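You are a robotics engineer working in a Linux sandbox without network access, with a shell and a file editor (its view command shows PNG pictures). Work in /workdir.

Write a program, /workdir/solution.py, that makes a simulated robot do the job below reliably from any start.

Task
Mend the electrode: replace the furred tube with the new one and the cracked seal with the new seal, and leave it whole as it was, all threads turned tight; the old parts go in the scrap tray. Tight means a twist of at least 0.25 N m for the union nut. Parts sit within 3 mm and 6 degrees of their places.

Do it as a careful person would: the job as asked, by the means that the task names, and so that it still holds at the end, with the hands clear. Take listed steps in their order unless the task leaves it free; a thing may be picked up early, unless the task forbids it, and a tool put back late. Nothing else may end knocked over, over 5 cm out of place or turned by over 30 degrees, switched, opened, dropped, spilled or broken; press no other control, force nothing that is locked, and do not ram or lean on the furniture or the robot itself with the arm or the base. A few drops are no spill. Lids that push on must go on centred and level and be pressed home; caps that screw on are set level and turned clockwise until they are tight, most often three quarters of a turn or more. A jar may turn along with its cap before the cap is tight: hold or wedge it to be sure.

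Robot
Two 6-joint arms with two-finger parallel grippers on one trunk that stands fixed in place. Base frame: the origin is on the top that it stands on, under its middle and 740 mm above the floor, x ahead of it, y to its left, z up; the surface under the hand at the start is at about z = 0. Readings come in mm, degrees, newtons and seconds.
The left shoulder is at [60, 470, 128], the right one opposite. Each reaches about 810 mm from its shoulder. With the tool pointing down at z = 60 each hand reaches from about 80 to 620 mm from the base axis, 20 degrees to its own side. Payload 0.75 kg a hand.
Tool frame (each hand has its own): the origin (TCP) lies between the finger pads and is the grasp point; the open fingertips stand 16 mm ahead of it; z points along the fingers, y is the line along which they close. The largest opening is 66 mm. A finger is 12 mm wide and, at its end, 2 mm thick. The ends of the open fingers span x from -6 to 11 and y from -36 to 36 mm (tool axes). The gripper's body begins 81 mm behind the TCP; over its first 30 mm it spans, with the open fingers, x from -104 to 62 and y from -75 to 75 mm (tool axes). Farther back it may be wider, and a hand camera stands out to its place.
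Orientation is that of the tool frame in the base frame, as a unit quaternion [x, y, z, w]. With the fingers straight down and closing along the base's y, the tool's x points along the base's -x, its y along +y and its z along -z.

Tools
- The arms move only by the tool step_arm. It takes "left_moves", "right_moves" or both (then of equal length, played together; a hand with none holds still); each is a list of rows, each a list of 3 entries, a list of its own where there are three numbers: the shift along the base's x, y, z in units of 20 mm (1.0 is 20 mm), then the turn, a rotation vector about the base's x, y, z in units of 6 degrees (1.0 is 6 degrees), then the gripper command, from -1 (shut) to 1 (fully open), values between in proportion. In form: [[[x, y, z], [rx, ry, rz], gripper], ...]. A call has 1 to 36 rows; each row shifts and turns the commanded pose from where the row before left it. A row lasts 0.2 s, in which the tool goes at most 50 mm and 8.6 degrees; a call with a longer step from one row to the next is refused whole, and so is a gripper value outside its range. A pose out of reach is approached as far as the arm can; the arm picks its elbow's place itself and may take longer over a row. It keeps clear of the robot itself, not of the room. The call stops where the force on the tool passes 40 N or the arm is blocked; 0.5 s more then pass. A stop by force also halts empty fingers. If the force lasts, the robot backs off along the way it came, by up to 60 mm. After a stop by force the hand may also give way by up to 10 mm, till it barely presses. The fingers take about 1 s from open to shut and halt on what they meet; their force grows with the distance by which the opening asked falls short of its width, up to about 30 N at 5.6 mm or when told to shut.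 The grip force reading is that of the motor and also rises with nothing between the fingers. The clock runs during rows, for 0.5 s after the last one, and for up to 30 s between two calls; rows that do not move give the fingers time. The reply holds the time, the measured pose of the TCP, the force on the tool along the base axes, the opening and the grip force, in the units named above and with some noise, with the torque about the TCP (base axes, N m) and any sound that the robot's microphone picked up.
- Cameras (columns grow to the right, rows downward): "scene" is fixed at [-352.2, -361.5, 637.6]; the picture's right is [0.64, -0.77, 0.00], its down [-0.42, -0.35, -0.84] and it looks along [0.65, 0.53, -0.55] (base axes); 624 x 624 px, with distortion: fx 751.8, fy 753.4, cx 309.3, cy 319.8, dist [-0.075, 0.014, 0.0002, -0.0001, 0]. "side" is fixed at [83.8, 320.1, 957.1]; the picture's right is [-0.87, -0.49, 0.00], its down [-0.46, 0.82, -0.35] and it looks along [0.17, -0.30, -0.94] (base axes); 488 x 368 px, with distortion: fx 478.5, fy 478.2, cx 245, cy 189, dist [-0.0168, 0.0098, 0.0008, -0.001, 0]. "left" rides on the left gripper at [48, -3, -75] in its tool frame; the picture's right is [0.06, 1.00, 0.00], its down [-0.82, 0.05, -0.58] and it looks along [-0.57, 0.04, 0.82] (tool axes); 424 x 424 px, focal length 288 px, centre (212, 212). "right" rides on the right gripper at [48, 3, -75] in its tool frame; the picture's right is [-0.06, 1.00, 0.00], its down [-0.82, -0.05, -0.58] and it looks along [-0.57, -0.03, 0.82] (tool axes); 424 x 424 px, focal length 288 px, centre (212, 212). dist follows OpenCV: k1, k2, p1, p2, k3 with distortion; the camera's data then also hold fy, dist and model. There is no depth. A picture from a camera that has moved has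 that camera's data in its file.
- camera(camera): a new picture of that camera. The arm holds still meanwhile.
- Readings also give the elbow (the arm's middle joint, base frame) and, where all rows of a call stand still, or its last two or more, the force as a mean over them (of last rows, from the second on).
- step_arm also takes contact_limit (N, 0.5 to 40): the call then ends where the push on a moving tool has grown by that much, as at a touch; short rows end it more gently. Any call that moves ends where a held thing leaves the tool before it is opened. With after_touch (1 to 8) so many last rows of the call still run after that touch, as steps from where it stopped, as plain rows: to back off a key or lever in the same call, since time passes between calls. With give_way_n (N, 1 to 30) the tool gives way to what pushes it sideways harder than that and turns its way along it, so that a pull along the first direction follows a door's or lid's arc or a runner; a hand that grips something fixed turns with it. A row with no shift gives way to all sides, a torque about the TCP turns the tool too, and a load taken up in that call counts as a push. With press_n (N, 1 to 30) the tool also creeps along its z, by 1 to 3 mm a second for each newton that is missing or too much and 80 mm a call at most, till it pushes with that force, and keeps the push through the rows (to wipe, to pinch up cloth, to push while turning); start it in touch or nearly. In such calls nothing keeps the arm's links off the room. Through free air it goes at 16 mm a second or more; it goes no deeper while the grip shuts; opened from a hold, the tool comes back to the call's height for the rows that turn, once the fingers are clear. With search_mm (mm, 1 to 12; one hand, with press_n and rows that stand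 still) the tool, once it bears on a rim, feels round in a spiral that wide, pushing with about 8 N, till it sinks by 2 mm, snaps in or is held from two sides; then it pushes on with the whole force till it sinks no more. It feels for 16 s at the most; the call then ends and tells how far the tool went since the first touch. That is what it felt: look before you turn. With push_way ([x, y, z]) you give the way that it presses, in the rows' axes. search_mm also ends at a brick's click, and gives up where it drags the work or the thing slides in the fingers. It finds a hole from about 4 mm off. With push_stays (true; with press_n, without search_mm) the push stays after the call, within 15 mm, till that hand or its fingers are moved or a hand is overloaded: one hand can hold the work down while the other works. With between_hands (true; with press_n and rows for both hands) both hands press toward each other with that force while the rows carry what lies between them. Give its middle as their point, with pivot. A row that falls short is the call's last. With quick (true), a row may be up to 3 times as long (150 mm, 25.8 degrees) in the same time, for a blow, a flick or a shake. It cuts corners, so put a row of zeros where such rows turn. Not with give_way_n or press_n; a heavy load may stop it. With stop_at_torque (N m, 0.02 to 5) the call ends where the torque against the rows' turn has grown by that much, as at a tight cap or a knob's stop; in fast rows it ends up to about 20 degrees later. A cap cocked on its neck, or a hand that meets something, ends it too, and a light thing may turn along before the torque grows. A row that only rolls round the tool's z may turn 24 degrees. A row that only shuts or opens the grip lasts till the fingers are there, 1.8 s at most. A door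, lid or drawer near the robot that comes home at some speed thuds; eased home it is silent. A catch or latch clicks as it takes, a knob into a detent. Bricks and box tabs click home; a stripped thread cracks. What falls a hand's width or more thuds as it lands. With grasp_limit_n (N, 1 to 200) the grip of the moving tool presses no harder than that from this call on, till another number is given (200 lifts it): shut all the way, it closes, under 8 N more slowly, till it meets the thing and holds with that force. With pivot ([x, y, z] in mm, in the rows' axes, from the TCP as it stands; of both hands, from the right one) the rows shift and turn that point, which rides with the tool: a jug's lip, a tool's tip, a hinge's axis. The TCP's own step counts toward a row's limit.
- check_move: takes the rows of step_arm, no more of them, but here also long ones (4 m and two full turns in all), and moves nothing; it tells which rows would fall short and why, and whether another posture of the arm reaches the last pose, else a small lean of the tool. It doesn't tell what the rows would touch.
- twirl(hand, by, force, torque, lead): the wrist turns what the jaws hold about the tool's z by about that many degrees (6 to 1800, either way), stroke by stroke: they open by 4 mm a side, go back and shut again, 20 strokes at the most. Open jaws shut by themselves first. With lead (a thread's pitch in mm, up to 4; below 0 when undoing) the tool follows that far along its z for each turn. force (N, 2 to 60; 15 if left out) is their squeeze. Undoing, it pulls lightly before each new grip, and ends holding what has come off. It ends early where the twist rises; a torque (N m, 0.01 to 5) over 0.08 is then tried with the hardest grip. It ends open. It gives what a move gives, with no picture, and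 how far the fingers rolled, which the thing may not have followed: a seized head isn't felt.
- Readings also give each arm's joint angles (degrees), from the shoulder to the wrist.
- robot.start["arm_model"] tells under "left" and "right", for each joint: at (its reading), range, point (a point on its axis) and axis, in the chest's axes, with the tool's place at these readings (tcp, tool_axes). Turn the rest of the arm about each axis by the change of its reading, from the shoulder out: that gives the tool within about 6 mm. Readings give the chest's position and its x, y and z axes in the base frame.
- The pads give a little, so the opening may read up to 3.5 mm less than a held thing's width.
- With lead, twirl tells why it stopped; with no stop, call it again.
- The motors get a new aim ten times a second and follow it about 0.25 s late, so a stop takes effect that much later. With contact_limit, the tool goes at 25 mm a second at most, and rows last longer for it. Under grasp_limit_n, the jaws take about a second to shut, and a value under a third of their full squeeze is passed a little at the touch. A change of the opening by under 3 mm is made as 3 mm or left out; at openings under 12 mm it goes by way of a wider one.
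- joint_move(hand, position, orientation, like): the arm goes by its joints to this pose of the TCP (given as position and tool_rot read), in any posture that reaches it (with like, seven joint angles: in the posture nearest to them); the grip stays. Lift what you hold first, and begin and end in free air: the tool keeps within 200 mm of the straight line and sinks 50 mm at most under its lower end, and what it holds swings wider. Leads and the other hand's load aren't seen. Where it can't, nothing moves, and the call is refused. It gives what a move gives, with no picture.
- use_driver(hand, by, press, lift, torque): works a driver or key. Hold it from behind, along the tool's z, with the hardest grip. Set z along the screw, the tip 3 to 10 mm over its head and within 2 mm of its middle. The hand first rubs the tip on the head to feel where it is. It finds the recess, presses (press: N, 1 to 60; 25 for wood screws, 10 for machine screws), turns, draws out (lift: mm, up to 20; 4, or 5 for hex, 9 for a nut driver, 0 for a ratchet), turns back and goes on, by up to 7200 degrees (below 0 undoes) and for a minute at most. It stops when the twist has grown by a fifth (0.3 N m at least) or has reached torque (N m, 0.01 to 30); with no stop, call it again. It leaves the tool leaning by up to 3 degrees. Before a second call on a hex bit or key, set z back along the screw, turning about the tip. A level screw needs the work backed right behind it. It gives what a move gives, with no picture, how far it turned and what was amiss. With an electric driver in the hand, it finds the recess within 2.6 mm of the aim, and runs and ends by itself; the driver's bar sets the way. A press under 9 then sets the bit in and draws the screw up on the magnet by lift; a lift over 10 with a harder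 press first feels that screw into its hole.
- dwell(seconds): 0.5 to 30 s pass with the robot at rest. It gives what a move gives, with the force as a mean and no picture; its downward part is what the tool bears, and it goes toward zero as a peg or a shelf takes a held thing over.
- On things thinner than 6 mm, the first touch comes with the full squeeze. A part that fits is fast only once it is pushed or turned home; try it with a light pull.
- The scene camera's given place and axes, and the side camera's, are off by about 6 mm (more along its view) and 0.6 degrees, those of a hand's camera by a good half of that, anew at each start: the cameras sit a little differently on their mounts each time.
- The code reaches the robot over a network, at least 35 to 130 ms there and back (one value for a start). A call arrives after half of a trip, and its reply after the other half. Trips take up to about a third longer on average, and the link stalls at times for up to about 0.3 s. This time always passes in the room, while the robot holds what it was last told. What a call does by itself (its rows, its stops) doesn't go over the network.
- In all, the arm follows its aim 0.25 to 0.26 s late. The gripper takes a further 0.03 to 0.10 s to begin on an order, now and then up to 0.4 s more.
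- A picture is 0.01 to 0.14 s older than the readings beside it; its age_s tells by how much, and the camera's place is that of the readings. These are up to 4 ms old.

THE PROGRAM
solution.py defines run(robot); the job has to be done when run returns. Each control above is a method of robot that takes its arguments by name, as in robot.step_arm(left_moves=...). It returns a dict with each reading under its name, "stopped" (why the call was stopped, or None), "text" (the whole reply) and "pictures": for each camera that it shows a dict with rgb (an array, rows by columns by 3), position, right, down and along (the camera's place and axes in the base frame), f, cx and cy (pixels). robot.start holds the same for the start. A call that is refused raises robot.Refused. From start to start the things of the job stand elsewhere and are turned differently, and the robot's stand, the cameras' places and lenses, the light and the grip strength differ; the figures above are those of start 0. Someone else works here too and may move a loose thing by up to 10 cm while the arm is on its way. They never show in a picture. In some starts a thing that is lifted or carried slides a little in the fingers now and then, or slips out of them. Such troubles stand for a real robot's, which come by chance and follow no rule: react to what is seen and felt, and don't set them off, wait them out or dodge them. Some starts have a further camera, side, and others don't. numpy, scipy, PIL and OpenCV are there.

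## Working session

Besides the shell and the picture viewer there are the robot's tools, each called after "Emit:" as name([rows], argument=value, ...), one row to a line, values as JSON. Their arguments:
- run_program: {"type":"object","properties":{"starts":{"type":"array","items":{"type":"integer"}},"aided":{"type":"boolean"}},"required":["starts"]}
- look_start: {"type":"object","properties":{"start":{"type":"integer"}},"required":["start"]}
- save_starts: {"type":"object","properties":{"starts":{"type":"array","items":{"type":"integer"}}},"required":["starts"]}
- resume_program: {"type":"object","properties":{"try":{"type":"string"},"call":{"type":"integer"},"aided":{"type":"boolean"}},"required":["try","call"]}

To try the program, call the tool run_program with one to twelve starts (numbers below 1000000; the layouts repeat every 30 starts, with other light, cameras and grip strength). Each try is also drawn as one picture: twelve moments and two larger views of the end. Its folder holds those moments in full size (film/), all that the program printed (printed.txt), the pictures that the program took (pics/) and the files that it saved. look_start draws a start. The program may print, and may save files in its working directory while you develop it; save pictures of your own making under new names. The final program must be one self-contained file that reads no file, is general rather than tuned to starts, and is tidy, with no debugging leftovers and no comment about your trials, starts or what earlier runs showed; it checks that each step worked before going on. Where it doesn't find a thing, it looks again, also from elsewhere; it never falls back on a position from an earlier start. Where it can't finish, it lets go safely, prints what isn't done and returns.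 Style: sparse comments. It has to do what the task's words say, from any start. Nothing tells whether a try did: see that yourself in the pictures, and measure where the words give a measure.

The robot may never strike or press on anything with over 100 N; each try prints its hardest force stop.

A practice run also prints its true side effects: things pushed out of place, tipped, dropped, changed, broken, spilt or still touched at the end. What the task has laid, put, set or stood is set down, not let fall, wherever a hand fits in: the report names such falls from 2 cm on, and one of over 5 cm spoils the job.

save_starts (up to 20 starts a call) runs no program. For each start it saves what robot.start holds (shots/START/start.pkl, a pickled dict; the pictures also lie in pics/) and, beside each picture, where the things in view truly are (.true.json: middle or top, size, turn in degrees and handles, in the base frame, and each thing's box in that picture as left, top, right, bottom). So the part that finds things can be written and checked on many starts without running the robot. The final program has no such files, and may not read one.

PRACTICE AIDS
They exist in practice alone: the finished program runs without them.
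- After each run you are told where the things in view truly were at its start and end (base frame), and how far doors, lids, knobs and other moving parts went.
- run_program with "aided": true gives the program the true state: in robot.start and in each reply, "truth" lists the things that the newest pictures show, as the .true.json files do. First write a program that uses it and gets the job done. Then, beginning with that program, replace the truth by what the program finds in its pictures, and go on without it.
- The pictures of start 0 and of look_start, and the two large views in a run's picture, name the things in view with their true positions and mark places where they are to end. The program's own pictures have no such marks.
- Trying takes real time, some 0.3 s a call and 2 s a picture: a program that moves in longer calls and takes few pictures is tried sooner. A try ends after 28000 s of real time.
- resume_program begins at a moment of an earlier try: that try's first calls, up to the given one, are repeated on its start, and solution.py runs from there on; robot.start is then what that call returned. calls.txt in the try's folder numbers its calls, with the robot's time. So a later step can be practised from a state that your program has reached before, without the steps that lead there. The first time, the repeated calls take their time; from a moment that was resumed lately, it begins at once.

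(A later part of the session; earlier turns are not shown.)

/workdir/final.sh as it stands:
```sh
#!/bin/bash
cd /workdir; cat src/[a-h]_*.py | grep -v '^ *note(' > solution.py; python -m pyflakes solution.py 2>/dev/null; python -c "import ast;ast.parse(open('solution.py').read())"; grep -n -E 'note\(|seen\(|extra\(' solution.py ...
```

```bash
cd /workdir; sed -n 305,555p src/g_job.py
```

```text
        grasp = self.held
        self.approach(site, lambda: grasp.tool(site.at(z)), back)
        self.places[grasp.part] = site, seat, MIDDLE

    def lower(self, site, seat, offset=(0, 0, 0)):
        """Lowers the held part step by step along the fixture's axis, until it goes no deeper."""
        grasp, stalls = self.held, 0
        while stalls < 2:
            z = grasp.foot()[2]
            goal = max(z - 4 - 2 * stalls, seat - 1.5)
            self.active.glide(grasp.tool(site.at(goal) + offset + self.trim), speed=4)
            note('lower', grasp.foot() - site.at(0), lean(grasp.pose()), np.array(self.active.read('ft_force')), seen(self))
            if grasp.foot()[2] < seat + 0.8:
                break
            stalls = stalls + 1 if grasp.foot()[2] > z - 0.7 else 0
            self.trim = np.clip(self.trim + (site.at(0) + offset - grasp.foot()) * [0.7, 0.7, 0], -3.5, 3.5)
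        return grasp.foot()[2]

    def line_up(self, site, z, offset=(0, 0, 0), across=0.7):
        grasp, hand = self.held, self.active
        hand.glide(grasp.tool(site.at(z + (4 if grasp.part is ELECTRODE_HEAD else 1)) + offset), speed=6)
        self.sight(site)
        for _ in range(3):
            hand.settle(grasp.tool(site.at(z) + offset), grasp.G[:3, 3], across=across, height=2)
            self.sight(site)
            if norm((grasp.foot() - site.at(z) - offset)[:2]) < across + 0.5 and lean(grasp.pose()) < 2.5:
                break

    def insert(self, site, entry, seat, slack, feel_from=0):
        """Lines the held part up with its foot at the entry's height, and lowers it to its seat.

        Where it bears on a rim, it feels round for the hole, from the given try on.
        """
        grasp, hand = self.held, self.active
        for k in range(4):
            offset = toward(hand.outward(site.at(0)) + 180 * k) * 1.5 * (k > 1)
            self.line_up(site, entry, offset)
            if self.lower(site, seat, offset) > seat + slack and k >= feel_from:
                hand.send([], still=3, press_n=5, search_mm=4, push_way=[0, 0, -1])
                note('SEARCH', grasp.foot() - site.at(0), extra(self.link.last), seen(self))
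                self.trim = np.zeros(3)
            if grasp.foot()[2] < seat + slack:
                return
            note('AGAIN')
        raise Trouble(f'the {grasp.part.name} does not go into the {site.name}')

    def let_go(self, opening=OPEN):
        hand, part = self.active, self.held.part
        self.held.check()
        for _ in range(3):
            hand.relax()
            hand.set_grip(part.width + 8)
            if hand.width() > part.width + 4:
                break
            # The fingers are hemmed in, and have to come up a little.
            hand.set_grip(0, part.force)
            hand.glide(raised(hand.pose(), 6), speed=4)
        else:
            raise Trouble('the fingers do not open')
        self.held = None
        if opening > hand.grip:
            hand.set_grip(opening)

    def leave(self, play, opening=OPEN):
        part = self.held.part
        site, z, _ = self.places[part]
        self.let_go(opening)
        site.put(part, z, play=play)

    def upright(self, site, z, xy=MIDDLE):
        return standing(site.at(z, xy), self.active.outward(site.at(z, xy)))

    # -------- the union nut

    def onto_nut(self):
        self.use(self.main)
        hand, holder = self.main, self.holder

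        def at(z):
            return tool_pose(holder.at(z), hand.outward(holder.at(z)))

        self.approach(holder, lambda: at(NUT_GRIP), OVER_ELECTRODE - NUT_GRIP)
        hand.glide(at(OVER_ELECTRODE - 20), at(135), speed=12)
        self.sight(holder)
        hand.glide(at(NUT_GRIP + 3), speed=6)
        hand.settle(at(NUT_GRIP), across=1.5, height=2)
        hand.relax()

    def holds_nut(self):
        return abs(self.main.width() - UNION_NUT.width) < 2

    def grip_nut(self, twist):
        """Turns the open hand to this angle, and grips the nut with the middle of the pads."""
        hand, pads = self.main, np.array([2.5, 0, 0])
        hand.roll(twist)
        goal = tool_pose(self.holder.at(NUT_GRIP), bearing(-hand.pose()[:3, 0])) @ pose(-pads)
        hand.settle(goal, pads, across=1.1, height=2, tries=5)
        hand.relax()
        hand.set_grip(0)
        if not self.holds_nut():
            raise Trouble('the union nut is not in the fingers')

    def place_nut(self, rise):
        self.rise_of_nut = rise
        shank = HEAD_SEAT + (rise if rise > NUT_TRAVEL + 2 else 0)
        self.holder.loose[ELECTRODE_HEAD] = placed(NUT, pose((0, 0, HEAD_SEAT + rise))) + placed(SHANK, pose((0, 0, shank)))

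    def look_at_nut(self, expected, rises=(0, 2.5, 5, 7, 10, 14, 19)):
        """How far the nut stands above its tight place; the hand starts over it."""
        hand, holder = self.main, self.holder
        hand.roll(0)
        hand.glide(tool_pose(holder.at(max(140, hand.pose()[2, 3])), hand.outward(holder.at(0)), 12), speed=10)
        self.place_nut(expected)
        guesses = [self.upright(holder, HEAD_SEAT + rise) for rise in rises]
        W = self.spot(self.sight(holder), UNION_NUT, guesses, (0.3, 0.3, 4, 0.3, 0.3, 0.01), holder)
        self.place_nut(W[2, 3] - HEAD_SEAT)
        note('nut', self.rise_of_nut, seen(self, 'nut'))
        return self.rise_of_nut

    def undo_nut(self):
        hand = self.main
        self.onto_nut()
        for _ in range(int((NUT_TRAVEL - self.rise_of_nut) / 1.7) + 1):
            self.grip_nut(-160)
            hand.roll(160)
            hand.set_grip(OPEN)
        if self.look_at_nut(NUT_TRAVEL) < NUT_TRAVEL - 0.9:
            raise Trouble('the union nut is still on its thread')

    def nip(self):
        """Turns the nut on in small steps; gives the highest twist that was read, as a mean over two steps."""
        hand, twists, best = self.main, [0.0], 0.0
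        while len(twists) < 8 and best < FIRM and hand.twist() > -165:
            hand.roll(hand.twist() - 5)
            note('nip', hand.twist(), hand.width(), np.array(hand.read('torque')), seen(self, 'nut'))
            if not self.holds_nut():
                break
            twists.append(hand.read('torque')[2])
            best = max(best, np.mean(twists[-2:]))
        return best

    def tighten_nut(self):
        hand = self.main
        self.onto_nut()
        for stroke in range(8):
            self.grip_nut(160)
            stopped = hand.roll(-140, 22 if self.rise_of_nut - 1.7 * stroke > 3 else 12, stop_at_torque=0.25)
            note('stroke', stopped, hand.twist(), hand.width(), np.array(hand.read('torque')), apply(inv(hand.pose()), self.holder.at(NUT_GRIP)), seen(self, 'nut'))
            tight = stopped and self.nip() >= TIGHT
            hand.relax()
            hand.set_grip(OPEN)
            if tight:
                break
        home = self.look_at_nut(0) < 1
        if tight and not home:
            self.undo_nut()
        if not (tight and home):
            raise Trouble('the union nut does not go home')

    # -------- the head

    def head_grasp(self):
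        self.use(self.main)
        return self.plan(ELECTRODE_HEAD, [self.holder.at(131)], 12, [self.main])

    def spot_head(self, view):
        guesses = [self.upright(self.rest, PLATE + more) for more in (0, 6, 19.5)]
        return self.spot(view, ELECTRODE_HEAD, guesses, (1.5, 1.5, 2, 2, 2, 0.01), self.rest)

    def fetch_head(self):
        grasp, hand, (site, z, _) = self.head_grasp(), self.main, self.places[ELECTRODE_HEAD]
        if site is self.holder:
            self.approach(site, lambda: grasp.tool(site.at(z)), 25)
            rise = self.look_at_nut(NUT_TRAVEL)
            where = self.upright(site, z + (rise if rise > NUT_TRAVEL + 2 else 0))
        else:
            where = self.spot_head(self.approach(site, lambda: grasp.tool(site.at(z)), 45))
        self.hover(grasp, site, where)
        self.take(grasp, site, where)
        if site is self.holder:
            self.error_at_head = hand.error
        hand.glide(grasp.tool(site.at(z + 25)), speed=5)
        hand.glide(grasp.tool(site.at(CLEAR)), grasp.tool(site.at(HEAD_CLEAR)), speed=10)
        self.occluders(hand.look())

    def press_tip(self):
        if self.link.heard('pop'):
            self.main.send([], still=4, press_n=12, push_way=[0, 0, -1])

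    def park_head(self):
        hand, holder, rest = self.main, self.holder, self.rest
        if not self.held:
            self.fetch_head()
        holder.put(FURRED_TUBE, TUBE_SEAT, play=2)
        holder.put(CRACKED_SEAL, SEAL_SEAT)
        self.bring(rest, PLATE, 31, 30)
        self.insert(rest, 31, PLATE, 3)
        self.press_tip()
        self.leave(play=3)
        hand.glide(hand.pose() @ pose((0, 0, -45)), speed=12)
        W = self.spot_head(self.sight(rest))
        if W[2, 3] > PLATE + 4 or lean(W) > 6:
            raise Trouble('the head does not stand in its rest')

    def return_head(self):
        holder = self.holder
        if not self.held:
            self.fetch_head()
        self.bring(holder, HEAD_SEAT, HEAD_CLEAR, 0)
        self.insert(holder, 130, 94, 6, feel_from=3)
        self.insert(holder, 91, HEAD_SEAT, 2.5)
        self.press_tip()
        holder.loose = {}
        self.leave(play=0)
        if self.look_at_nut(NUT_TRAVEL) > NUT_TRAVEL + 2:
            raise Trouble('the head is not down in the holder')

    # -------- the old parts

    def over_tray(self, tilt=25):
        """Looks at the tray from above it, until it is seen to stay where it is."""
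        hand, tray = self.active, self.tray
        for _ in range(5):
            middle = tray.at(12)
            self.travel(tool_pose(middle, hand.outward(middle), tilt) @ pose((0, 0, -215)))
            view = hand.look()
            quality, T = view.search(TRAY, middle, 130, self.occluders(view))
            note('tray', quality, T[:3, 3] if quality else '', seen(self, 'tray'))
            if quality < 0.4:
                self.find_again(tray)
                continue
            tray.T = T if T[:3, 0] @ tray.T[:3, 0] > 0 else T @ pose(rv=(0, 0, 180))
            if norm(tray.at(12) - middle) < 20:
                return view
        raise Trouble('lost sight of the tray')

    def tray_tones(self, view):
        """How red the tray's floor looks; nan where it is hidden."""
        places = apply(self.tray.T, TRAY_GRID)
        hidden = cast(self.occluders(view), unit(apply(inv(view.T), places)))[2] >= 0
        return np.where(hidden, np.nan, view.tones(RED, places[None])[0])

    def into_tray(self, goal):
        """Takes the tool to the goal, and makes sure that the tray is still under it."""
        self.travel(goal)
        tones = self.tray_tones(self.active.look())
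        note('stays', (tones < 0.3).sum(), np.isfinite(tones).sum())
        if (tones < 0.3).sum() > len(self.litter) + 0.2 * np.isfinite(tones).sum() + 300:
            raise Trouble('the tray does not stay in its place')
        self.places[self.held.part] = self.tray, TRAY_FLOOR, MIDDLE
```

```bash
cd /workdir; cat src/a_geom.py src/b_solid.py src/c_view.py src/d_model.py
```

```text
"""Mends a spot-welding electrode: swaps its cooling tube and its seal, and closes it again."""
import contextlib
import copy
import itertools

import cv2
import numpy as np
from scipy.spatial.transform import Rotation as Rot


class Trouble(Exception):
    """A step did not work."""


# ---------------------------------------------------------------- poses (mm, degrees)

UP = np.array([0.0, 0.0, 1.0])


def pose(p=(0, 0, 0), rv=(0, 0, 0)):
    T = np.eye(4)
    T[:3, :3] = Rot.from_rotvec(np.array(rv, float), degrees=True).as_matrix()
    T[:3, 3] = p
    return T


def inv(T):
    M = np.eye(4)
    M[:3, :3] = T[:3, :3].T
    M[:3, 3] = -T[:3, :3].T @ T[:3, 3]
    return M


def apply(T, P):
    return np.asarray(P, float) @ T[:3, :3].T + T[:3, 3]


def rotvec(T):
    return Rot.from_matrix(T[:3, :3]).as_rotvec(degrees=True)


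def unit(v):
    return v / (np.linalg.norm(v, axis=-1, keepdims=True) + 1e-12)


def norm(v):
    return float(np.linalg.norm(v))


def gap(A, B):
    """Shift and turn that lead from pose A to pose B."""
    return np.r_[B[:3, 3] - A[:3, 3], rotvec(B @ inv(A))]


def moved(T, step):
    M = pose(rv=step[3:]) @ T
    M[:3, 3] = T[:3, 3] + step[:3]
    return M


def raised(T, dz):
    return pose((0, 0, dz)) @ T


def tool_pose(p, heading, tilt=0.0):
    """Fingers down, leaning by tilt toward the heading, which is also the way the camera looks."""
    return pose(p, (0, 0, heading)) @ pose(rv=(0, 180 - tilt, 0))


def standing(foot, heading, axis=UP):
    """The pose of a round thing with its foot here and its z along the axis."""
    turn = np.cross(UP, axis)
    return pose(foot, unit(turn) * np.degrees(np.arctan2(norm(turn), axis[2]))) @ pose(rv=(0, 0, heading))


def toward(heading):
    return np.array([np.cos(np.radians(heading)), np.sin(np.radians(heading)), 0])


def bearing(v):
    return float(np.degrees(np.arctan2(v[1], v[0])))


def wrap(angle):
    return (angle + 180) % 360 - 180


def lean(T):
    return float(np.degrees(np.arccos(np.clip(T[2, 2], -1, 1))))


# ---------------------------------------------------------------- solids

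# Colours of upward faces, and how bright the sides are beside them.
TABLE, BLUE, BLACK, SCREW = (58, 88, 95, 1), (61, 89, 116, 0.68), (45, 52, 57, 0.62), (26, 29, 34, 0.9)
COPPER, BRASS, GOLD = (85, 62, 50, 1), (110, 85, 35, 1), (150, 125, 50, 1)
IVORY, WHITE, GREEN = (135, 135, 122, 0.94), (150, 152, 150, 1), (65, 160, 92, 1)
RED, AZURE, ORANGE = (150, 55, 50, 1), (55, 95, 160, 1), (140, 110, 95, 0.75)
PINK, BORE, RUBBER, UNKNOWN = (140, 105, 85, 1), (50, 25, 15, 1), (45, 48, 48, 0.8), (0, 0, 0, 0)


class Solid:
    """A box (half sizes a, b), a tube (radii a, b) or a ball (radius a); edges tells whether to look for its outline."""

    def __init__(self, kind, T, a, b, h, colour, edges=True):
        self.kind, self.T, self.a, self.b, self.h, self.colour, self.edges = kind, T, a, b, h, colour, edges

    def hit(self, rays):
        """Distance along each ray from the origin, and the shade of the face met."""
        o, d = -self.T[:3, 3] @ self.T[:3, :3], rays @ self.T[:3, :3]
        d = np.where(np.abs(d) < 1e-9, 1e-9, d)
        if self.kind == 'ball':
            mid = -d @ o
            q = mid * mid - o @ o + self.a ** 2
            return np.where((q > 0) & (mid > 0), mid - np.sqrt(np.abs(q)), np.inf), np.ones(len(d))

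        def span(r):
            flat = (d[:, :2] ** 2).sum(1)
            mid = -(d[:, :2] @ o[:2]) / flat
            q = mid * mid - (o[:2] @ o[:2] - r * r) / flat
            half = np.where(q > 0, np.sqrt(np.abs(q)), -1e6)
            return mid - half, mid + half

        z0, z1 = np.sort([-o[2] / d[:, 2], (self.h - o[2]) / d[:, 2]], axis=0)
        if self.kind == 'box':
            half = np.array([self.a, self.b])
            near, far = np.sort([(-half - o[:2]) / d[:, :2], (half - o[:2]) / d[:, :2]], axis=0)
            s0, s1 = near.max(1), far.min(1)
        else:
            s0, s1 = span(self.a)
        t, shade = np.maximum(z0, s0), np.where(z0 > s0, 1.0, self.colour[3])
        if self.kind == 'tube' and self.b:
            i0, i1 = span(self.b)
            hole = (t > i0) & (t < i1)
            t, shade = np.where(hole, i1, t), np.where(hole & (self.colour != GREEN), 0.35, shade)
        return np.where((t < np.minimum(z1, s1)) & (t > 0), t, np.inf), shade

    def beside(self, P):
        """How far the points lie outside the solid's ground plan, and their heights over its foot."""
        p = apply(inv(self.T), P)
        if self.kind == 'box':
            return np.linalg.norm(np.maximum(np.abs(p[:, :2]) - (self.a, self.b), 0), axis=1), p[:, 2]
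        return np.maximum(np.hypot(p[:, 0], p[:, 1]) - self.a, 0), p[:, 2]

    def low(self):
        return self.T[2, 3] + self.h < 20

    def distance(self, P):
        across, z = self.beside(P)
        return float(np.hypot(across, np.maximum(np.abs(z - self.h / 2) - self.h / 2, 0)).min())

    def outline(self, step):
        """Points on the edges and on the silhouette seen from the origin, with their tangents."""
        o = -self.T[:3, 3] @ self.T[:3, :3]
        a, b, h = self.a, self.b, self.h
        points, tangents = [], []

        def line(p, q):
            p, q = np.array(p, float), np.array(q, float)
            n = max(int(round(norm(q - p), 1) / step), 1)
            points.append(p + np.outer((np.arange(n) + 0.5) / n, q - p))
            tangents.append(np.tile(unit(q - p), (n, 1)))

        def circle(centre, r, u=(1, 0, 0), v=(0, 1, 0)):
            n = max(int(2 * np.pi * round(r, 1) / step), 10)
            w = np.arange(n)[:, None] * 2 * np.pi / n
            points.append(centre + r * (np.cos(w) * u + np.sin(w) * v))
            tangents.append(np.cos(w) * v - np.sin(w) * u)

        if self.kind == 'box':
            corners = [(a, b), (-a, b), (-a, -b), (a, -b)]
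            for p, q in zip(corners, corners[1:] + corners[:1]):
                line((*p, 0), (*q, 0))
                line((*p, h), (*q, h))
                line((*p, 0), (*p, h))
        elif self.kind == 'ball':
            k, u = a * a / (o @ o), unit(np.cross(o, [0.1, 0.9, 0.3]))
            circle(o * k, a * np.sqrt(abs(1 - k)), u, np.cross(unit(o), u))
        else:
            for r, z in itertools.product((a, b) if b else (a,), (0, h)):
                circle(UP * z, r)
            far = norm(o[:2])
            for side in (1, -1) if far > a else ():
                w = np.arctan2(o[1], o[0]) + side * np.arccos(a / far)
                line((a * np.cos(w), a * np.sin(w), 0), (a * np.cos(w), a * np.sin(w), h))
        return apply(self.T, np.vstack(points)), np.vstack(tangents) @ self.T[:3, :3].T


def box(x, y, sx, sy, z0, z1, colour, edges=True):
    return Solid('box', pose((x, y, z0)), sx / 2, sy / 2, z1 - z0, colour, edges)


def tube(outer, bore, z0, z1, colour, x=0, y=0, edges=True):
    return Solid('tube', pose((x, y, z0)), outer / 2, bore / 2, z1 - z0, colour, edges)


def placed(solids, T):
    return [Solid(s.kind, T @ s.T, s.a, s.b, s.h, s.colour, s.edges) for s in solids]


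def hiding(solids, T, margin=1.0):
    return [Solid(s.kind, T @ s.T, s.a + margin, s.b + margin if s.kind == 'box' else 0, s.h, UNKNOWN, False)
            for s in solids]


def headway(solids, P):
    """How far the points can sink before one meets the table or a low solid."""
    ways = [P[:, 2]]
    for solid in solids:
        across, z = solid.beside(P)
        ways.append((z - solid.h)[(across == 0) & solid.low()])
    return float(np.concatenate(ways).min())


def cast(solids, rays):
    depth, which = np.full(len(rays), np.inf), np.full(len(rays), -1)
    colour = np.tile(np.array(TABLE[:3], float), (len(rays), 1))
    for i, solid in enumerate(solids):
        t, shade = solid.hit(rays)
        near = t < depth
        depth[near], which[near], colour[near] = t[near], i, np.outer(shade[near], solid.colour[:3])
    return depth, colour, which


# ---------------------------------------------------------------- fitting solids to a picture

# Hue counts for more than brightness, which shading changes.
HUE = 2.2 * np.eye(3) - 1.2 / 3
# Weights on the logarithms of red, green and blue that set a colour off from the table.
TINTS = {BLUE: (0, -3, 3), RED: (1, -0.5, -0.5), BLACK: (0.3, -0.9, -0.7), GREEN: (0, 2, -2)}


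class View:
    def __init__(self, picture):
        rgb = np.ascontiguousarray(picture['rgb'])
        self.K = np.array([[picture['f'], 0, picture['cx'] - 0.5],
                           [0, picture.get('fy', picture['f']), picture['cy'] - 0.5], [0, 0, 1]])
        if 'dist' in picture:
            rgb = cv2.undistort(rgb, self.K, np.array(picture['dist'], float))
        self.rgb = rgb
        self.img = cv2.GaussianBlur(rgb.astype(np.float32), (0, 0), 0.6)
        axes = np.array([picture['right'], picture['down'], picture['along']]).T
        self.T = pose(picture['position'], Rot.from_matrix(axes).as_rotvec(degrees=True))
        self.blind = np.zeros(rgb.shape[:2], bool)

    def showing(self, solids):
        """The view in which these solids stand out best.

        For green ones, all else takes the table's colour; for white ones, brass and copper are evened out.
        """
        view, (red, green, blue) = copy.copy(self), np.dsplit(self.img, 3)
        if solids[-1].colour == GREEN:
            greenness = np.maximum(green - np.maximum(red, blue), -10) / 50
            view.img = (greenness * np.subtract(GREEN, TABLE)[:3] + TABLE[:3]).astype(np.float32)
        elif solids[-1].colour == WHITE:
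            warmth = np.clip(5 * (red - blue) / (red + blue + 30) - 0.4, 0, 1)
            view.img = ((1 - warmth) * self.img + 0.55 * warmth * BRASS[:3]).astype(np.float32)
        return view

    def pixels(self, P):
        q = P @ self.K.T
        return q[..., :2] / np.maximum(q[..., 2:], 1e-3)

    def rays(self, uv):
        return unit(np.c_[uv, np.ones(len(uv))] @ np.linalg.inv(self.K).T)

    def normals(self, P, tangents):
        return unit(self.pixels(P + 0.1 * tangents) - self.pixels(P))[:, ::-1] * [1, -1]

    def shows(self, P):
        uv = self.pixels(P)
        ok = (P[:, 2] > 10) & (uv > 3).all(1) & (uv < np.array(self.blind.shape[::-1]) - 4).all(1)
        ok[ok] = ~self.blind[uv[ok, 1].astype(int), uv[ok, 0].astype(int)]
        return ok

    def sample(self, uv):
        uv = uv.astype(np.float32)
        return cv2.remap(self.img, uv[..., 0], uv[..., 1], cv2.INTER_LINEAR, borderMode=cv2.BORDER_REPLICATE)

    def edges(self, solids, others=(), step=2.5):
        """Visible edge points of solids in the camera's frame, their image normals and expected contrast."""
        parts = [s.outline(step) for s in solids if s.edges]
        P, tangents = np.vstack([p for p, _ in parts]), np.vstack([t for _, t in parts])
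        keep = self.shows(P)
        P, uv, n = P[keep], self.pixels(P[keep]), self.normals(P[keep], tangents[keep])
        everything = list(solids) + list(others)
        across = np.vstack([uv + k * n for k in (-1.6, -0.3, 0.3, 1.6, 0)])
        depth, colour, which = cast(everything, self.rays(across))
        depth, which = depth.reshape(5, -1), which.reshape(5, -1)
        tone = np.log(colour.reshape(5, -1, 3) + 15) @ HUE
        change = tone[2] - tone[1]
        size = np.linalg.norm(change, axis=1)
        ok = (depth[4] > np.linalg.norm(P, axis=1) - 1.5) & (size > 0.15)
        ok &= np.linalg.norm(tone[3] - tone[0] - change, axis=1) < 0.75 * size
        ok &= np.array([s.colour != UNKNOWN for s in everything] + [True])[which].all(0)
        return P[ok], n[ok], unit(change[ok])

    def response(self, uv, n, change, reach):
        s = np.arange(-reach - 1, reach + 1.01, 0.5)
        profile = self.sample(uv[:, None] + s[None, :, None] * n[:, None])
        level = cv2.blur(profile, (9, 1))[:, 2:-2] + 15
        rise = ((profile[:, 4:] - profile[:, :-4]) / level) @ HUE
        along = np.einsum('nsc,nc->ns', rise, change)
        slope = np.einsum('nsc,nc->ns', profile[:, 3:-1] - profile[:, 1:-3], change @ HUE / level.mean(1))
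        return s[2:-2], along * np.clip(along / (np.linalg.norm(rise, axis=2) + 1e-6), 0, 1), slope

    def match(self, uv, n, change, reach):
        """For each edge point, the way along its normal to the picture's edge, and a weight."""
        s, strength, slope = self.response(uv, n, change, reach)
        peak = np.zeros_like(strength)
        top = (slope[:, 1:-1] >= slope[:, :-2]) & (slope[:, 1:-1] > slope[:, 2:])
        peak[:, 1:-1] = top * np.tanh(strength[:, 1:-1] / 0.35) * np.exp(-0.5 * (s[1:-1] / reach) ** 2)
        i, k = np.arange(len(uv)), np.clip(peak.argmax(1), 1, len(s) - 2)
        a, b, c = slope[i, k - 1], slope[i, k], slope[i, k + 1]
        shift = s[k] + 0.25 * np.clip((c - a) / np.maximum(2 * b - a - c, 1e-6), -1, 1)
        return shift, (peak[i, k] > 0.1) * np.clip(strength[i, k] / 0.2, 0, 1)

    def slide(self, P, n, change, reach):
        """Turn about the camera that best lays the edge points on the picture's edges."""
        uv = self.pixels(P)
        s, strength, _ = self.response(uv, n, change, int(reach * 1.5) + 10)
        strength = cv2.dilate(np.tanh(np.maximum(strength, 0) / 0.3), np.ones((1, 5)))
        strength -= cv2.blur(strength, (31, 1))
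        grid = np.arange(-reach, reach + 1, 2.0)
        shifts = np.stack(np.meshgrid(grid, grid), -1).reshape(-1, 2)
        index = np.clip(np.rint((shifts @ n.T - s[0]) * 2).astype(int), 0, len(s) - 1)
        best = shifts[strength[np.arange(len(uv)), index].mean(1).argmax()]
        return pose(rv=np.degrees(np.cross(*self.rays(uv.mean(0) + np.array([[0, 0], best])))))

    def fit(self, T, edges_at, sigma, frame=None, reach=0):
        """Refines the pose T (camera frame) of a thing whose edges are edges_at(T).

        sigma tells how far it may shift and turn along the axes of frame (the camera's if left out).
        Returns the pose, the share of edge points that lie on edges of the picture, and their number.
        """
        first, frame = T, np.eye(4) if frame is None else frame
        stiffness = np.diag(np.array(sigma, float) ** -2)
        for r in (reach, reach // 2) if reach > 8 else ():
            P, n, change = edges_at(T)
            if len(P) >= 10:
                T = self.slide(P, n, change, r) @ T
        for r in (7, 5, 4, 3, 2.5, 2):
            P, n, change = edges_at(T)
            if len(P) < 10:
                return first, 0.0, 0
            shift, weight = self.match(self.pixels(P), n, change, r)
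            goal, local = self.pixels(P) + shift[:, None] * n, apply(inv(T), P)
            for _ in range(3):
                P = apply(T, local)
                uv = self.pixels(P)
                error = ((goal - uv) * n).sum(1)
                g = np.c_[n * self.K[0, 0], -((uv - self.K[:2, 2]) * n).sum(1)] / P[:, 2:] @ frame[:3, :3]
                J = np.c_[g, np.radians(np.cross(apply(inv(frame), P), g))]
                w = weight / (1 + (error / (0.2 * r)) ** 2)
                off = gap(np.eye(4), inv(frame) @ T @ inv(first) @ frame)
                x = np.linalg.solve(J.T @ (J * w[:, None]) + stiffness, J.T @ (w * error) - stiffness @ off)
                T = frame @ pose(x[:3], x[3:]) @ inv(frame) @ T
        good = np.minimum(1.5 * weight, 1) * (np.abs(error) < 1)
        return T, float(good.mean()), float(good.sum())

    def fit_solids(self, T, solids, others, sigma, frame=None, reach=0, step=2.5):
        return self.fit(T, lambda X: self.edges(placed(solids, X), others, step), sigma, frame, reach)

    def tones(self, colour, places):
        """How much of this colour the picture shows at these places; nan where it does not see them."""
        P = apply(inv(self.T), places)
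        tone = np.log(self.sample(self.pixels(P)) + 15) @ TINTS[colour]
        return np.where(self.shows(P.reshape(-1, 3)).reshape(tone.shape), tone, np.nan).astype(np.float32)

    def footprints(self, slab, middle, radius, count=3):
        """The likeliest poses, within radius of middle, of a box that stands on the table."""
        cell, half = 3.0, (slab.a, slab.b)
        n = int((radius + max(half)) / cell)
        x, y = np.meshgrid(*[np.arange(-n, n + 1, dtype=np.float32) * cell] * 2)
        maps = [self.tones(slab.colour, np.dstack([x + middle[0], y + middle[1], 0 * x + z])) for z in (0, slab.h)]
        peaks = []
        for yaw in range(0, 180, 4):
            frame, turn = pose((*middle[:2], 0), (0, 0, yaw)), cv2.getRotationMatrix2D((n, n), yaw, 1)
            foot, top = (cv2.warpAffine(m, turn, m.shape, borderValue=np.nan) for m in maps)
            eye, score = apply(inv(frame), self.T[:3, 3]), 0
            for k, side in itertools.product((0, 1), (-1, 1)):
                tone = np.where(side * (eye[k] - (x, y)[k]) > 0, foot, top)
                edge = np.roll(tone, side, 1 - k) - np.roll(tone, -side, 1 - k)
                edge = np.tanh(np.maximum(np.nan_to_num(edge), 0) / 0.3)
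                edge = cv2.blur(edge, (1, int(1.8 * half[1] / cell)) if k == 0 else (int(1.8 * half[0] / cell), 1))
                score = score + np.sqrt(np.abs(np.roll(edge, -side * round(half[k] / cell), 1 - k)))
            score *= np.hypot(x, y) < radius
            for _ in range(count):
                i, j = np.unravel_index(score.argmax(), score.shape)
                peaks.append((score[i, j], frame @ pose((x[i, j], y[i, j], 0))))
                score[max(i - 5, 0):i + 6, max(j - 5, 0):j + 6] = 0
        best = []
        for _, T in sorted(peaks, key=lambda p: -p[0]):
            if len(best) < count and all(norm(T[:3, 3] - B[:3, 3]) > 15 for B in best):
                best.append(T)
        return best

    def ring(self, solids, middle, radius):
        """How plainly a green ring shows within radius of middle, and where its foot is if it lies at that height."""
        x, y = np.meshgrid(*[np.arange(-radius, radius + 1, 2.0)] * 2)
        places = np.dstack([x + middle[0], y + middle[1], 0 * x + middle[2]])
        off = np.abs(2 * np.hypot(*np.mgrid[-15:16, -15:16]) - (solids[0].a + solids[0].b) / 2)
        kernel = (off < 3) / (off < 3).sum() - (off > 9) / (off > 9).sum()
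        tones = self.showing(solids).tones(GREEN, places + solids[0].h * UP)
        score = cv2.filter2D(np.clip(np.nan_to_num(tones), 0, 1), -1, kernel)
        return float(score.max()), places[np.unravel_index(score.argmax(), score.shape)]

    def on_level(self, T, z):
        """The upright pose at height z (base frame) that looks like the pose T (camera frame)."""
        W, eye = self.T @ T, self.T[:3, 3]
        return pose(eye + (W[:3, 3] - eye) * (z - eye[2]) / (W[2, 3] - eye[2]), (0, 0, bearing(W[:3, 0])))

    def search(self, solids, middle, radius, others=()):
        """How well the solids, of which the first is a box on the table, fit at best, and where."""
        best = -1.0, None
        for place, flip in itertools.product(self.footprints(solids[0], middle, radius), (0, 180)):
            T = inv(self.T) @ place @ pose(rv=(0, 0, flip)) @ inv(solids[0].T)
            T, share, count = self.fit_solids(T, solids, others, (8, 8, 4, 1, 1, 6), frame=T)
            best = max(best, (share * count / (count + 15), self.on_level(T, 0)), key=lambda b: b[0])
        return best


# ---------------------------------------------------------------- the things of the job

def holder_solids():
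    solids = [box(0, 0, 68, 96, 0, 25.6, BLUE), box(0, 0, 40, 40, 0, 29.5, ORANGE),
              tube(39.5, 0, 29.5, 72, COPPER), tube(36.2, 20.5, 72, 82, PINK), tube(24.5, 20.5, 82, 85, PINK),
              tube(20.8, 0, 72, 80, BORE, edges=False)]
    solids += [tube(9.5, 0, 25.6, 30.2, SCREW, x, y) for x in (24, -24) for y in (38, -38)]
    for turn, colour in ((-90, AZURE), (90, RED)):
        nipple = [tube(9.7, 0, 34, 40.5, colour), tube(10, 0, 19, 34, UNKNOWN, edges=False)]
        solids += placed(nipple, pose((0, 0, 48.4), (turn, 0, 0)))
    return solids


def plate_solids(middle, length, socket, rails):
    solids = [box(0, middle, 51.8, length, 0, 5.8, BLACK), tube(19.8, 10, 5.8, 25.3, BLACK, y=socket)]
    solids += [box(0, rails + y, 33.7, 6, 5.8, 14, BLACK) for y in (8, -8)]
    return solids + [tube(6.8, 0, 5.8, 9, SCREW, -19 * k, middle + k * (length / 2 - 6.9)) for k in (1, -1)]


HOLDER = holder_solids()
STAND = plate_solids(-28, 111.8, 0, -50)
REST = plate_solids(-42, 139.8, -44, -84) + [tube(31.7, 22, 5.8, 25.3, BLACK)]
NUT = [tube(47, 0, 8, 36, UNKNOWN, edges=False), tube(46.5, 0, 36, 41, GOLD, edges=False),
       tube(44.2, 0, 42.1, 45.3, IVORY), tube(29.3, 21.4, 45.3, 69.5, IVORY)]
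SHANK = [tube(20, 0, 0, 92, COPPER, edges=False), Solid('ball', pose((0, 0, 97)), 9.7, 0, 0, COPPER)]
HEAD = NUT + SHANK
OLD_TUBE = [tube(9, 0, 0, 85, UNKNOWN, edges=False)]
OLD_SEAL = [tube(35, 25, 0, 6, RUBBER)]
NEW_TUBE = [tube(8.4, 0, 0, 18, BRASS, edges=False), tube(9.1, 5.5, 18, 84, WHITE), tube(7.8, 5.5, 84, 85, WHITE)]
TRAY = [box(0, 0, 110, 150, 0, 25, RED)]
NEW_SEAL = [tube(34.7, 25.7, 0.6, 5.4, GREEN)]
```

```bash
cd /workdir; cat src/e_hand.py src/f_grasp.py
```

```text
# ---------------------------------------------------------------- an arm with its hand and camera

JOINTS = [0, 1, 3, 4, 5, 6]
OPEN = 66.0
# A fully open finger's outline as its camera sees it, and the rest of its bulk (tool frame).
FINGER = np.array([[13.8, 47.8, -13.3], [8.4, 33.2, 16.3], [-1.6, 32.9, 15.5], [-20.2, 38.0, -36.7]])
FINGER_ROOT = np.array([[16, 53, -22], [20, 110, -30], [10, 110, -60], [-30, 38, -60], [14, 33, -40]])
# How much error (mm squared) a move of each joint is expected to leave.
JOINT_COST = np.array([0.08, 0.8, 0.25, 0.03, 0.05, 0.02])
# How far (degrees) a joint's command leads it at rest, and how much more it takes to move it.
BIAS, FRICTION = np.array([0, -0.8, -0.5, 0, -0.1, 0]), np.array([0.25, 1.0, 0.5, 0.18, 0.3, 0.15])
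BODY = np.array(list(itertools.product(np.linspace(-104, 70, 12), np.linspace(-75, 75, 11), (-81, -110))))


class Hand:
    """Poses given to and taken from a hand are true ones: its readings, corrected by what its camera saw."""

    def __init__(self, link, name):
        self.link, self.name = link, name
        start = link.last
        model, chest = start['arm_model'][name], np.array(start['chest position'])
        self.zero = np.array(model['at'])[JOINTS]
        self.range = np.array(model['range'])[JOINTS]
        self.points = np.array(model['point'])[JOINTS] + chest
        self.axes = unit(np.array(model['axis'])[JOINTS])
        self.home = pose(np.array(model['tcp']) + chest,
                         Rot.from_matrix(np.array(model['tool_axes']).T).as_rotvec(degrees=True))
        self.shoulder = self.points[1]
        self.span = norm(self.points[2] - self.points[1]) + norm(self.points[4] - self.points[2])
        self.wrist = apply(inv(self.home), self.points[4])
        self.command, self.command_known = self.reading(), False
        self.grip = OPEN
        self.bias, self.friction, self.way = BIAS, FRICTION, np.zeros(6)
        self.error = np.zeros(6)
        self.mount = inv(self.reading()) @ View(start['pictures'][name]).T

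    def read(self, key):
        return self.link.last[f'{self.name}_{key}']

    def reading(self):
        return pose(self.read('position'), Rot.from_quat(self.read('tool_rot')).as_rotvec(degrees=True))

    def pose(self):
        return moved(self.reading(), self.error)

    def width(self):
        return self.read('grip_width')

    def forward(self, q):
        T, axes, points = np.eye(4), [], []
        for axis, point, angle in zip(self.axes, self.points, q - self.zero):
            axes.append(T[:3, :3] @ axis)
            points.append(apply(T, point))
            turn = pose(rv=axis * angle)
            turn[:3, 3] = point - turn[:3, :3] @ point
            T = T @ turn
        T = T @ self.home
        return T, np.vstack([np.radians(np.cross(axes, T[:3, 3] - np.array(points))).T, np.array(axes).T])

    def joints(self, T, q=None):
        q = np.array(self.read('joint angles'))[JOINTS] if q is None else q
        for _ in range(25):
            now, J = self.forward(q)
            step = gap(now, T)
            if np.abs(step).max() < 0.005:
                break
            q = q + np.clip(np.linalg.solve(J.T @ J + 1e-4 * np.eye(6), J.T @ step), -15, 15)
        return q

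    def spare_reach(self, T):
        return self.span - norm(apply(T, self.wrist) - self.shoulder)

    def ease(self, T):
        """How far the arm is from being stretched out or folded up."""
        return min(self.spare_reach(T), 420 - self.spare_reach(T))

    def within_reach(self, T):
        """The pose, leant outward as far as it takes to reach it."""
        axis = np.cross(toward(self.outward(T[:3, 3])), UP)
        for more in range(45):
            leant = moved(T, np.r_[0, 0, 0, axis * more])
            if self.spare_reach(leant) > 16:
                return leant
        raise Trouble('a place is out of reach')

    def bulk(self, T, opening):
        """Points on the fingers and the body, for the tool at T."""
        fingers = [(x, side * (opening / 2 + y), z) for side in (-1, 1) for z in (16, 8, 0, -15, -35, -60)
                   for x in np.linspace(-2 + 0.35 * (z - 16), 9 - 0.15 * (z - 16), 6) for y in (0, 2 - 0.45 * (z - 16))]
        return apply(T, np.vstack([fingers, BODY]))

    def outward(self, p):
        return bearing(np.asarray(p)[:2] - self.shoulder[:2])

    def send(self, aims, still=0, **options):
        """Plays the commanded poses as rows; tells whether a limit that was asked for ended the call."""
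        rows, grip = [], float(np.clip(2 * self.grip / OPEN - 1, -1, 1))
        for aim in aims:
            step = gap(self.command, aim)
            parts = int(max(norm(step[:3]) / 45, norm(step[3:]) / 8.2)) + 1
            rows += [[(step[:3] / parts / 20).tolist(), (step[3:] / parts / 6).tolist(), grip]] * parts
            self.command = aim
        return self.play(rows + [[[0, 0, 0], [0, 0, 0], grip]] * still, **options)

    def twist(self):
        return self.read('joint angles')[6]

    def roll(self, twist, rate=22.0, **options):
        """Turns the last joint alone to this angle, which grows anticlockwise as seen from above."""
        angle = self.twist() - twist
        n, grip = int(abs(angle) / rate) + 1, float(np.clip(2 * self.grip / OPEN - 1, -1, 1))
        row = [[0, 0, 0], (self.command[:3, 2] * angle / n / 6).tolist(), grip]
        self.command = self.command @ pose(rv=(0, 0, angle))
        return self.play([row] * n, **options)

    def jump(self, goal):
        """A move by the joints in free air; after it the commanded pose is known exactly."""
        q = self.joints(self.within_reach(moved(goal, -self.error)))
        aim = self.aim(q, 0)
        reply = self.link.call('joint_move', hand=self.name, position=aim[:3, 3].tolist(),
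                               orientation=Rot.from_matrix(aim[:3, :3]).as_quat().tolist(), like=np.insert(q, 2, 0).tolist())
        self.command, self.command_known = (self.reading(), False) if reply['stopped'] else (aim, True)
        if reply['stopped']:
            raise Trouble(reply['stopped'])

    def play(self, rows, **options):
        for i in range(0, len(rows), 36):
            reply = self.link.call('step_arm', **{f'{self.name}_moves': rows[i:i + 36]}, **options)
            stopped, short = reply['stopped'], 'out of reach' in reply['text']
            if stopped or short or 'press_n' in options:
                left = norm(gap(self.reading(), self.command)[:3])
                self.command, self.command_known = self.reading(), False
                asked = {'stop_at_torque', 'search_mm'} & set(options)
                if stopped and ('limit at' in stopped or 'left the tool' in stopped or not asked):
                    raise Trouble(stopped)
                if short and left > 20:
                    raise Trouble('a place is out of reach')
                return bool(stopped)
        return False

    def aim(self, q, way):
        """The command that brings the joints to q when they get there moving the given ways."""
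        return self.forward(q + self.bias + self.friction * way)[0]

    def glide(self, *goals, speed=22.0, **options):
        """Straight lines through the goals, at speed mm a row."""
        now = self.reading()
        q, aims = self.joints(now), []
        for goal in goals:
            step = gap(now, self.within_reach(moved(goal, -self.error)))
            n = int(max(norm(step[:3]) / speed, norm(step[3:]) / 6.5)) + 1
            for k in range(1, n + 1):
                last, q = q, self.joints(moved(now, step * k / n), q)
                self.way = np.tanh((q - last) * n / 0.3)
                aims.append(self.aim(q, self.way))
            now = moved(now, step)
        return self.send(aims, **options)

    def miss(self, goal, point):
        """Where a point of the tool, and the tool's attitude, fall short of the goal."""
        return gap(self.pose() @ pose(point), goal @ pose(point))

    def settle(self, goal, point=(0, 0, 0), across=0.6, height=1.5, tries=10):
        """Small moves in free air, against the joints' friction, until the tool's point is at the goal."""
        scale = np.array([1, 1, across / height, 0.7, 0.7, 0.25])
        for _ in range(tries):
            miss = self.miss(goal, point)
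            if norm(miss[:2]) < across and abs(miss[2]) < height and norm(miss[3:5]) < 1.2:
                return True
            q = self.joints(self.reading())
            T, J = self.forward(q)
            J[:3] += np.radians(np.cross(J[3:].T, T[:3, :3] @ np.array(point, float))).T
            step = self.fewest_joints(J * scale[:, None], miss * scale)
            way = np.sign(step)
            self.send([self.aim(q + step, way)])
            short = np.clip(q + step - self.joints(self.reading()), -0.6, 0.6) * np.abs(way)
            turned = way * self.way < 0
            self.friction = np.clip(self.friction + 0.15 * short * way * turned, 0.4 * FRICTION, 2 * FRICTION)
            self.bias = np.clip(self.bias + short * np.where(turned, 0.3, 0.5), BIAS - 1.2 * FRICTION, BIAS + FRICTION)
            self.way = np.where(way != 0, way, self.way)
        return False

    @staticmethod
    def fewest_joints(J, miss):
        best, least = np.zeros(6), np.inf
        for used in map(np.array, itertools.product((False, True), repeat=6)):
            if used.any():
                step = np.zeros(6)
                step[used] = np.linalg.solve(J[:, used].T @ J[:, used] + 0.01 * np.eye(used.sum()), J[:, used].T @ miss)
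                cost = norm(miss - J @ step) ** 2 + JOINT_COST[used].sum()
                if cost < least:
                    best, least = step, cost
        return best

    def relax(self):
        """Takes the wind-up out of the arm, so that it stays where it is."""
        self.send([self.aim(self.joints(self.reading()), 0)])

    def set_grip(self, width, force=200):
        self.grip = width
        self.send([], still=3, grasp_limit_n=force)

    def look(self):
        view = View(self.link.call('camera', camera=self.name)['pictures'][self.name])
        view.reading, view.given = self.reading(), view.T
        view.T = self.pose() @ self.mount
        blind = np.zeros(view.blind.shape, np.uint8)
        for side in (-1, 1):
            bulk = apply(inv(self.mount), self.finger(np.vstack([FINGER, FINGER_ROOT]), side))
            cv2.fillConvexPoly(blind, cv2.convexHull(view.pixels(bulk).astype(np.int32)), 1)
        view.blind = cv2.dilate(blind, np.ones((9, 9))) > 0
        return view

    def finger(self, points, side):
        return (points + [0, (self.width() - OPEN) / 2, 0]) * [1, side, 1]

    def calibrate(self):
        """Finds the camera's true place on the hand from the outline of the open fingers."""
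        view = self.look()
        given = inv(view.given) @ view.reading
        view.blind[:] = False
        points, tangents = [], []
        for side, (i, n) in itertools.product((-1, 1), ((0, 16), (1, 8), (2, 22))):
            a, b = self.finger(FINGER[i:i + 2], side)
            points.append(a + np.linspace(0.1, 0.9, n)[:, None] * (b - a))
            tangents.append(np.tile(unit(b - a) * -side, (n, 1)))
        points, tangents = np.vstack(points), np.vstack(tangents)

        def edges_at(T):
            P, D = apply(T, points), tangents @ T[:3, :3].T
            keep = view.shows(P)
            return P[keep], view.normals(P[keep], D[keep]), np.tile(unit(np.ones(3)), (keep.sum(), 1))

        fits = [view.fit(pose((0, 0, along)) @ given, edges_at, (4, 4, 6, 0.25, 0.25, 0.25), reach=24)
                for along in (0, -4, 4, -8, 8, -12, 12)]
        T, share, _ = max(fits, key=lambda f: round(f[1], 1))
        if share > 0.6:
            self.mount = inv(T)
        return share > 0.6

    def correct(self, view, T):
        """Takes T as the true pose of the camera that took the picture."""
        view.T = T
        self.error = gap(view.reading, T @ inv(self.mount))


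class Link:
    def __init__(self, robot):
        self.robot, self.last, self.sounds = robot, robot.start, []

    def call(self, name, **arguments):
        try:
            reply = getattr(self.robot, name)(**arguments)
        except self.robot.Refused as refusal:
            raise Trouble(f'{name} was refused: {refusal}')
        if 'left_position' in reply:
            self.last = reply
        self.sounds += [line for line in reply['text'].splitlines() if line.startswith('heard')]
        return reply

    def heard(self, sound):
        """Whether the sound came since it was last asked for."""
        before, self.sounds = self.sounds, [line for line in self.sounds if sound not in line]
        return len(before) > len(self.sounds)


# ---------------------------------------------------------------- places and grasps

MIDDLE = np.zeros(2)
# The share of a model's edges that has to show for a fit to be trusted.
SURE = 0.7


class Site:
    """A fixture, and the loose things that are known to sit on it."""

    def __init__(self, name, solids):
        self.name, self.fixed, self.loose = name, solids, {}
        self.T, self.errors = None, {}

    def model(self, without=None):
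        return self.fixed + [s for part, group in self.loose.items() if part is not without for s in group]

    def solids(self):
        return placed(self.model(), self.T)

    def put(self, part, z, xy=MIDDLE, play=0):
        T = pose((*xy, z))
        self.loose[part] = hiding(part.solids, T, play) if play else placed(part.solids, T)

    def at(self, z, xy=MIDDLE):
        return apply(self.T, (*xy, z))

    def middle(self):
        return apply(self.T, self.fixed[0].T[:3, 3])


class Part:
    """A round thing that is gripped at this height over its foot, give or take the margin, at this depth along the fingers."""

    def __init__(self, name, solids, width, force, height, depth, margin):
        self.name, self.solids, self.width, self.force = name, solids, width, force
        self.height, self.pad, self.margin = height, np.array([3.4, 0, depth]), margin


class Grasp:
    """G is the part's pose in the tool's frame."""

    def __init__(self, hand, part, tilt):
        self.hand, self.part, self.tilt = hand, part, tilt
        self.G = inv(tool_pose((0, 0, part.height), 0, tilt) @ pose(-part.pad))

    def tool(self, foot, heading=None, axis=UP):
        """The tool's pose for the part standing with its foot here."""
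        return standing(foot, self.hand.outward(foot) if heading is None else heading, axis) @ inv(self.G)

    def pose(self):
        return self.hand.pose() @ self.G

    def foot(self):
        return self.pose()[:3, 3]

    def holds(self):
        return self.hand.grip == 0 and abs(self.hand.width() - self.part.width) < 3.5

    def check(self):
        if not self.holds():
            raise Trouble(f'the {self.part.name} is not in the fingers')

    def refit(self, view, others):
        """Finds how the part lies in the fingers; gives the share of its edges that were seen there."""
        C, pad, fits = inv(self.hand.mount), pose(self.part.pad), []
        view = view.showing(self.part.solids)
        for slide, swing in itertools.product((0, 3, -3, 7, 12, 17), (0, 5, -5, 11, -11)):
            G = pad @ pose(rv=(0, swing, 0)) @ inv(pad) @ self.G @ pose((0, 0, -slide))
            fits.append(view.fit_solids(C @ G, self.part.solids, others, (3, 1, 3, 1.5, 5, 0.5), frame=C @ pad, step=1.2))
            if fits[-1][1] > 0.85:
                break
        T, share, _ = max(fits, key=lambda f: f[1] * (1.07 if f is fits[0] else 1))
        note('held', len(fits), share, gap(self.G, self.hand.mount @ T))
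        if share > SURE:
            G = self.hand.mount @ T
            self.G = G @ pose(rv=(0, 0, bearing(G[1, :3]) - 90))
        return share
```

```bash
cd /workdir; ./final.sh; awk 'length>130' solution.py | wc -l; awk 'length>130{print FILENAME": "FNR": "length}' solution.py; grep -n -E 'open\(|truth|pickle|imwrite|print\(' solution.py; cat sm.sh; ls runs | tail -3
```

```text
1624 solution.py
0
1622:            print(f'Stopped: {trouble}. Not done:', ', '.join(name for _, name in steps[done:]) + '.')
1624:    print('The electrode is mended.', *(f'The {name} was let go in the tray, but not seen there.' for name in job.unseen))
#!/bin/bash
for d in /workdir/runs/$1_*; do echo "--- $(basename $d) $(grep amiss $d/notes.txt | awk '{printf "a%s ",$3}') $(grep -E '^[0-9]+ nut' $d/notes.txt | awk '{printf "n%s ",$3}') $(grep '=====' $d/notes.txt | grep -v note | tail -1 | cut -d' ' -f3)"; grep -v '^ ' $d/notes.txt | grep -E "HEARD|MOVED|STOP.*(force|left the|block)|Error|lost|SEARCH|AGAIN|RETRY${2:+|$2}" | cut -c1-${3:-130} | head -12; done
036_start179
036_start180
036_start194
```

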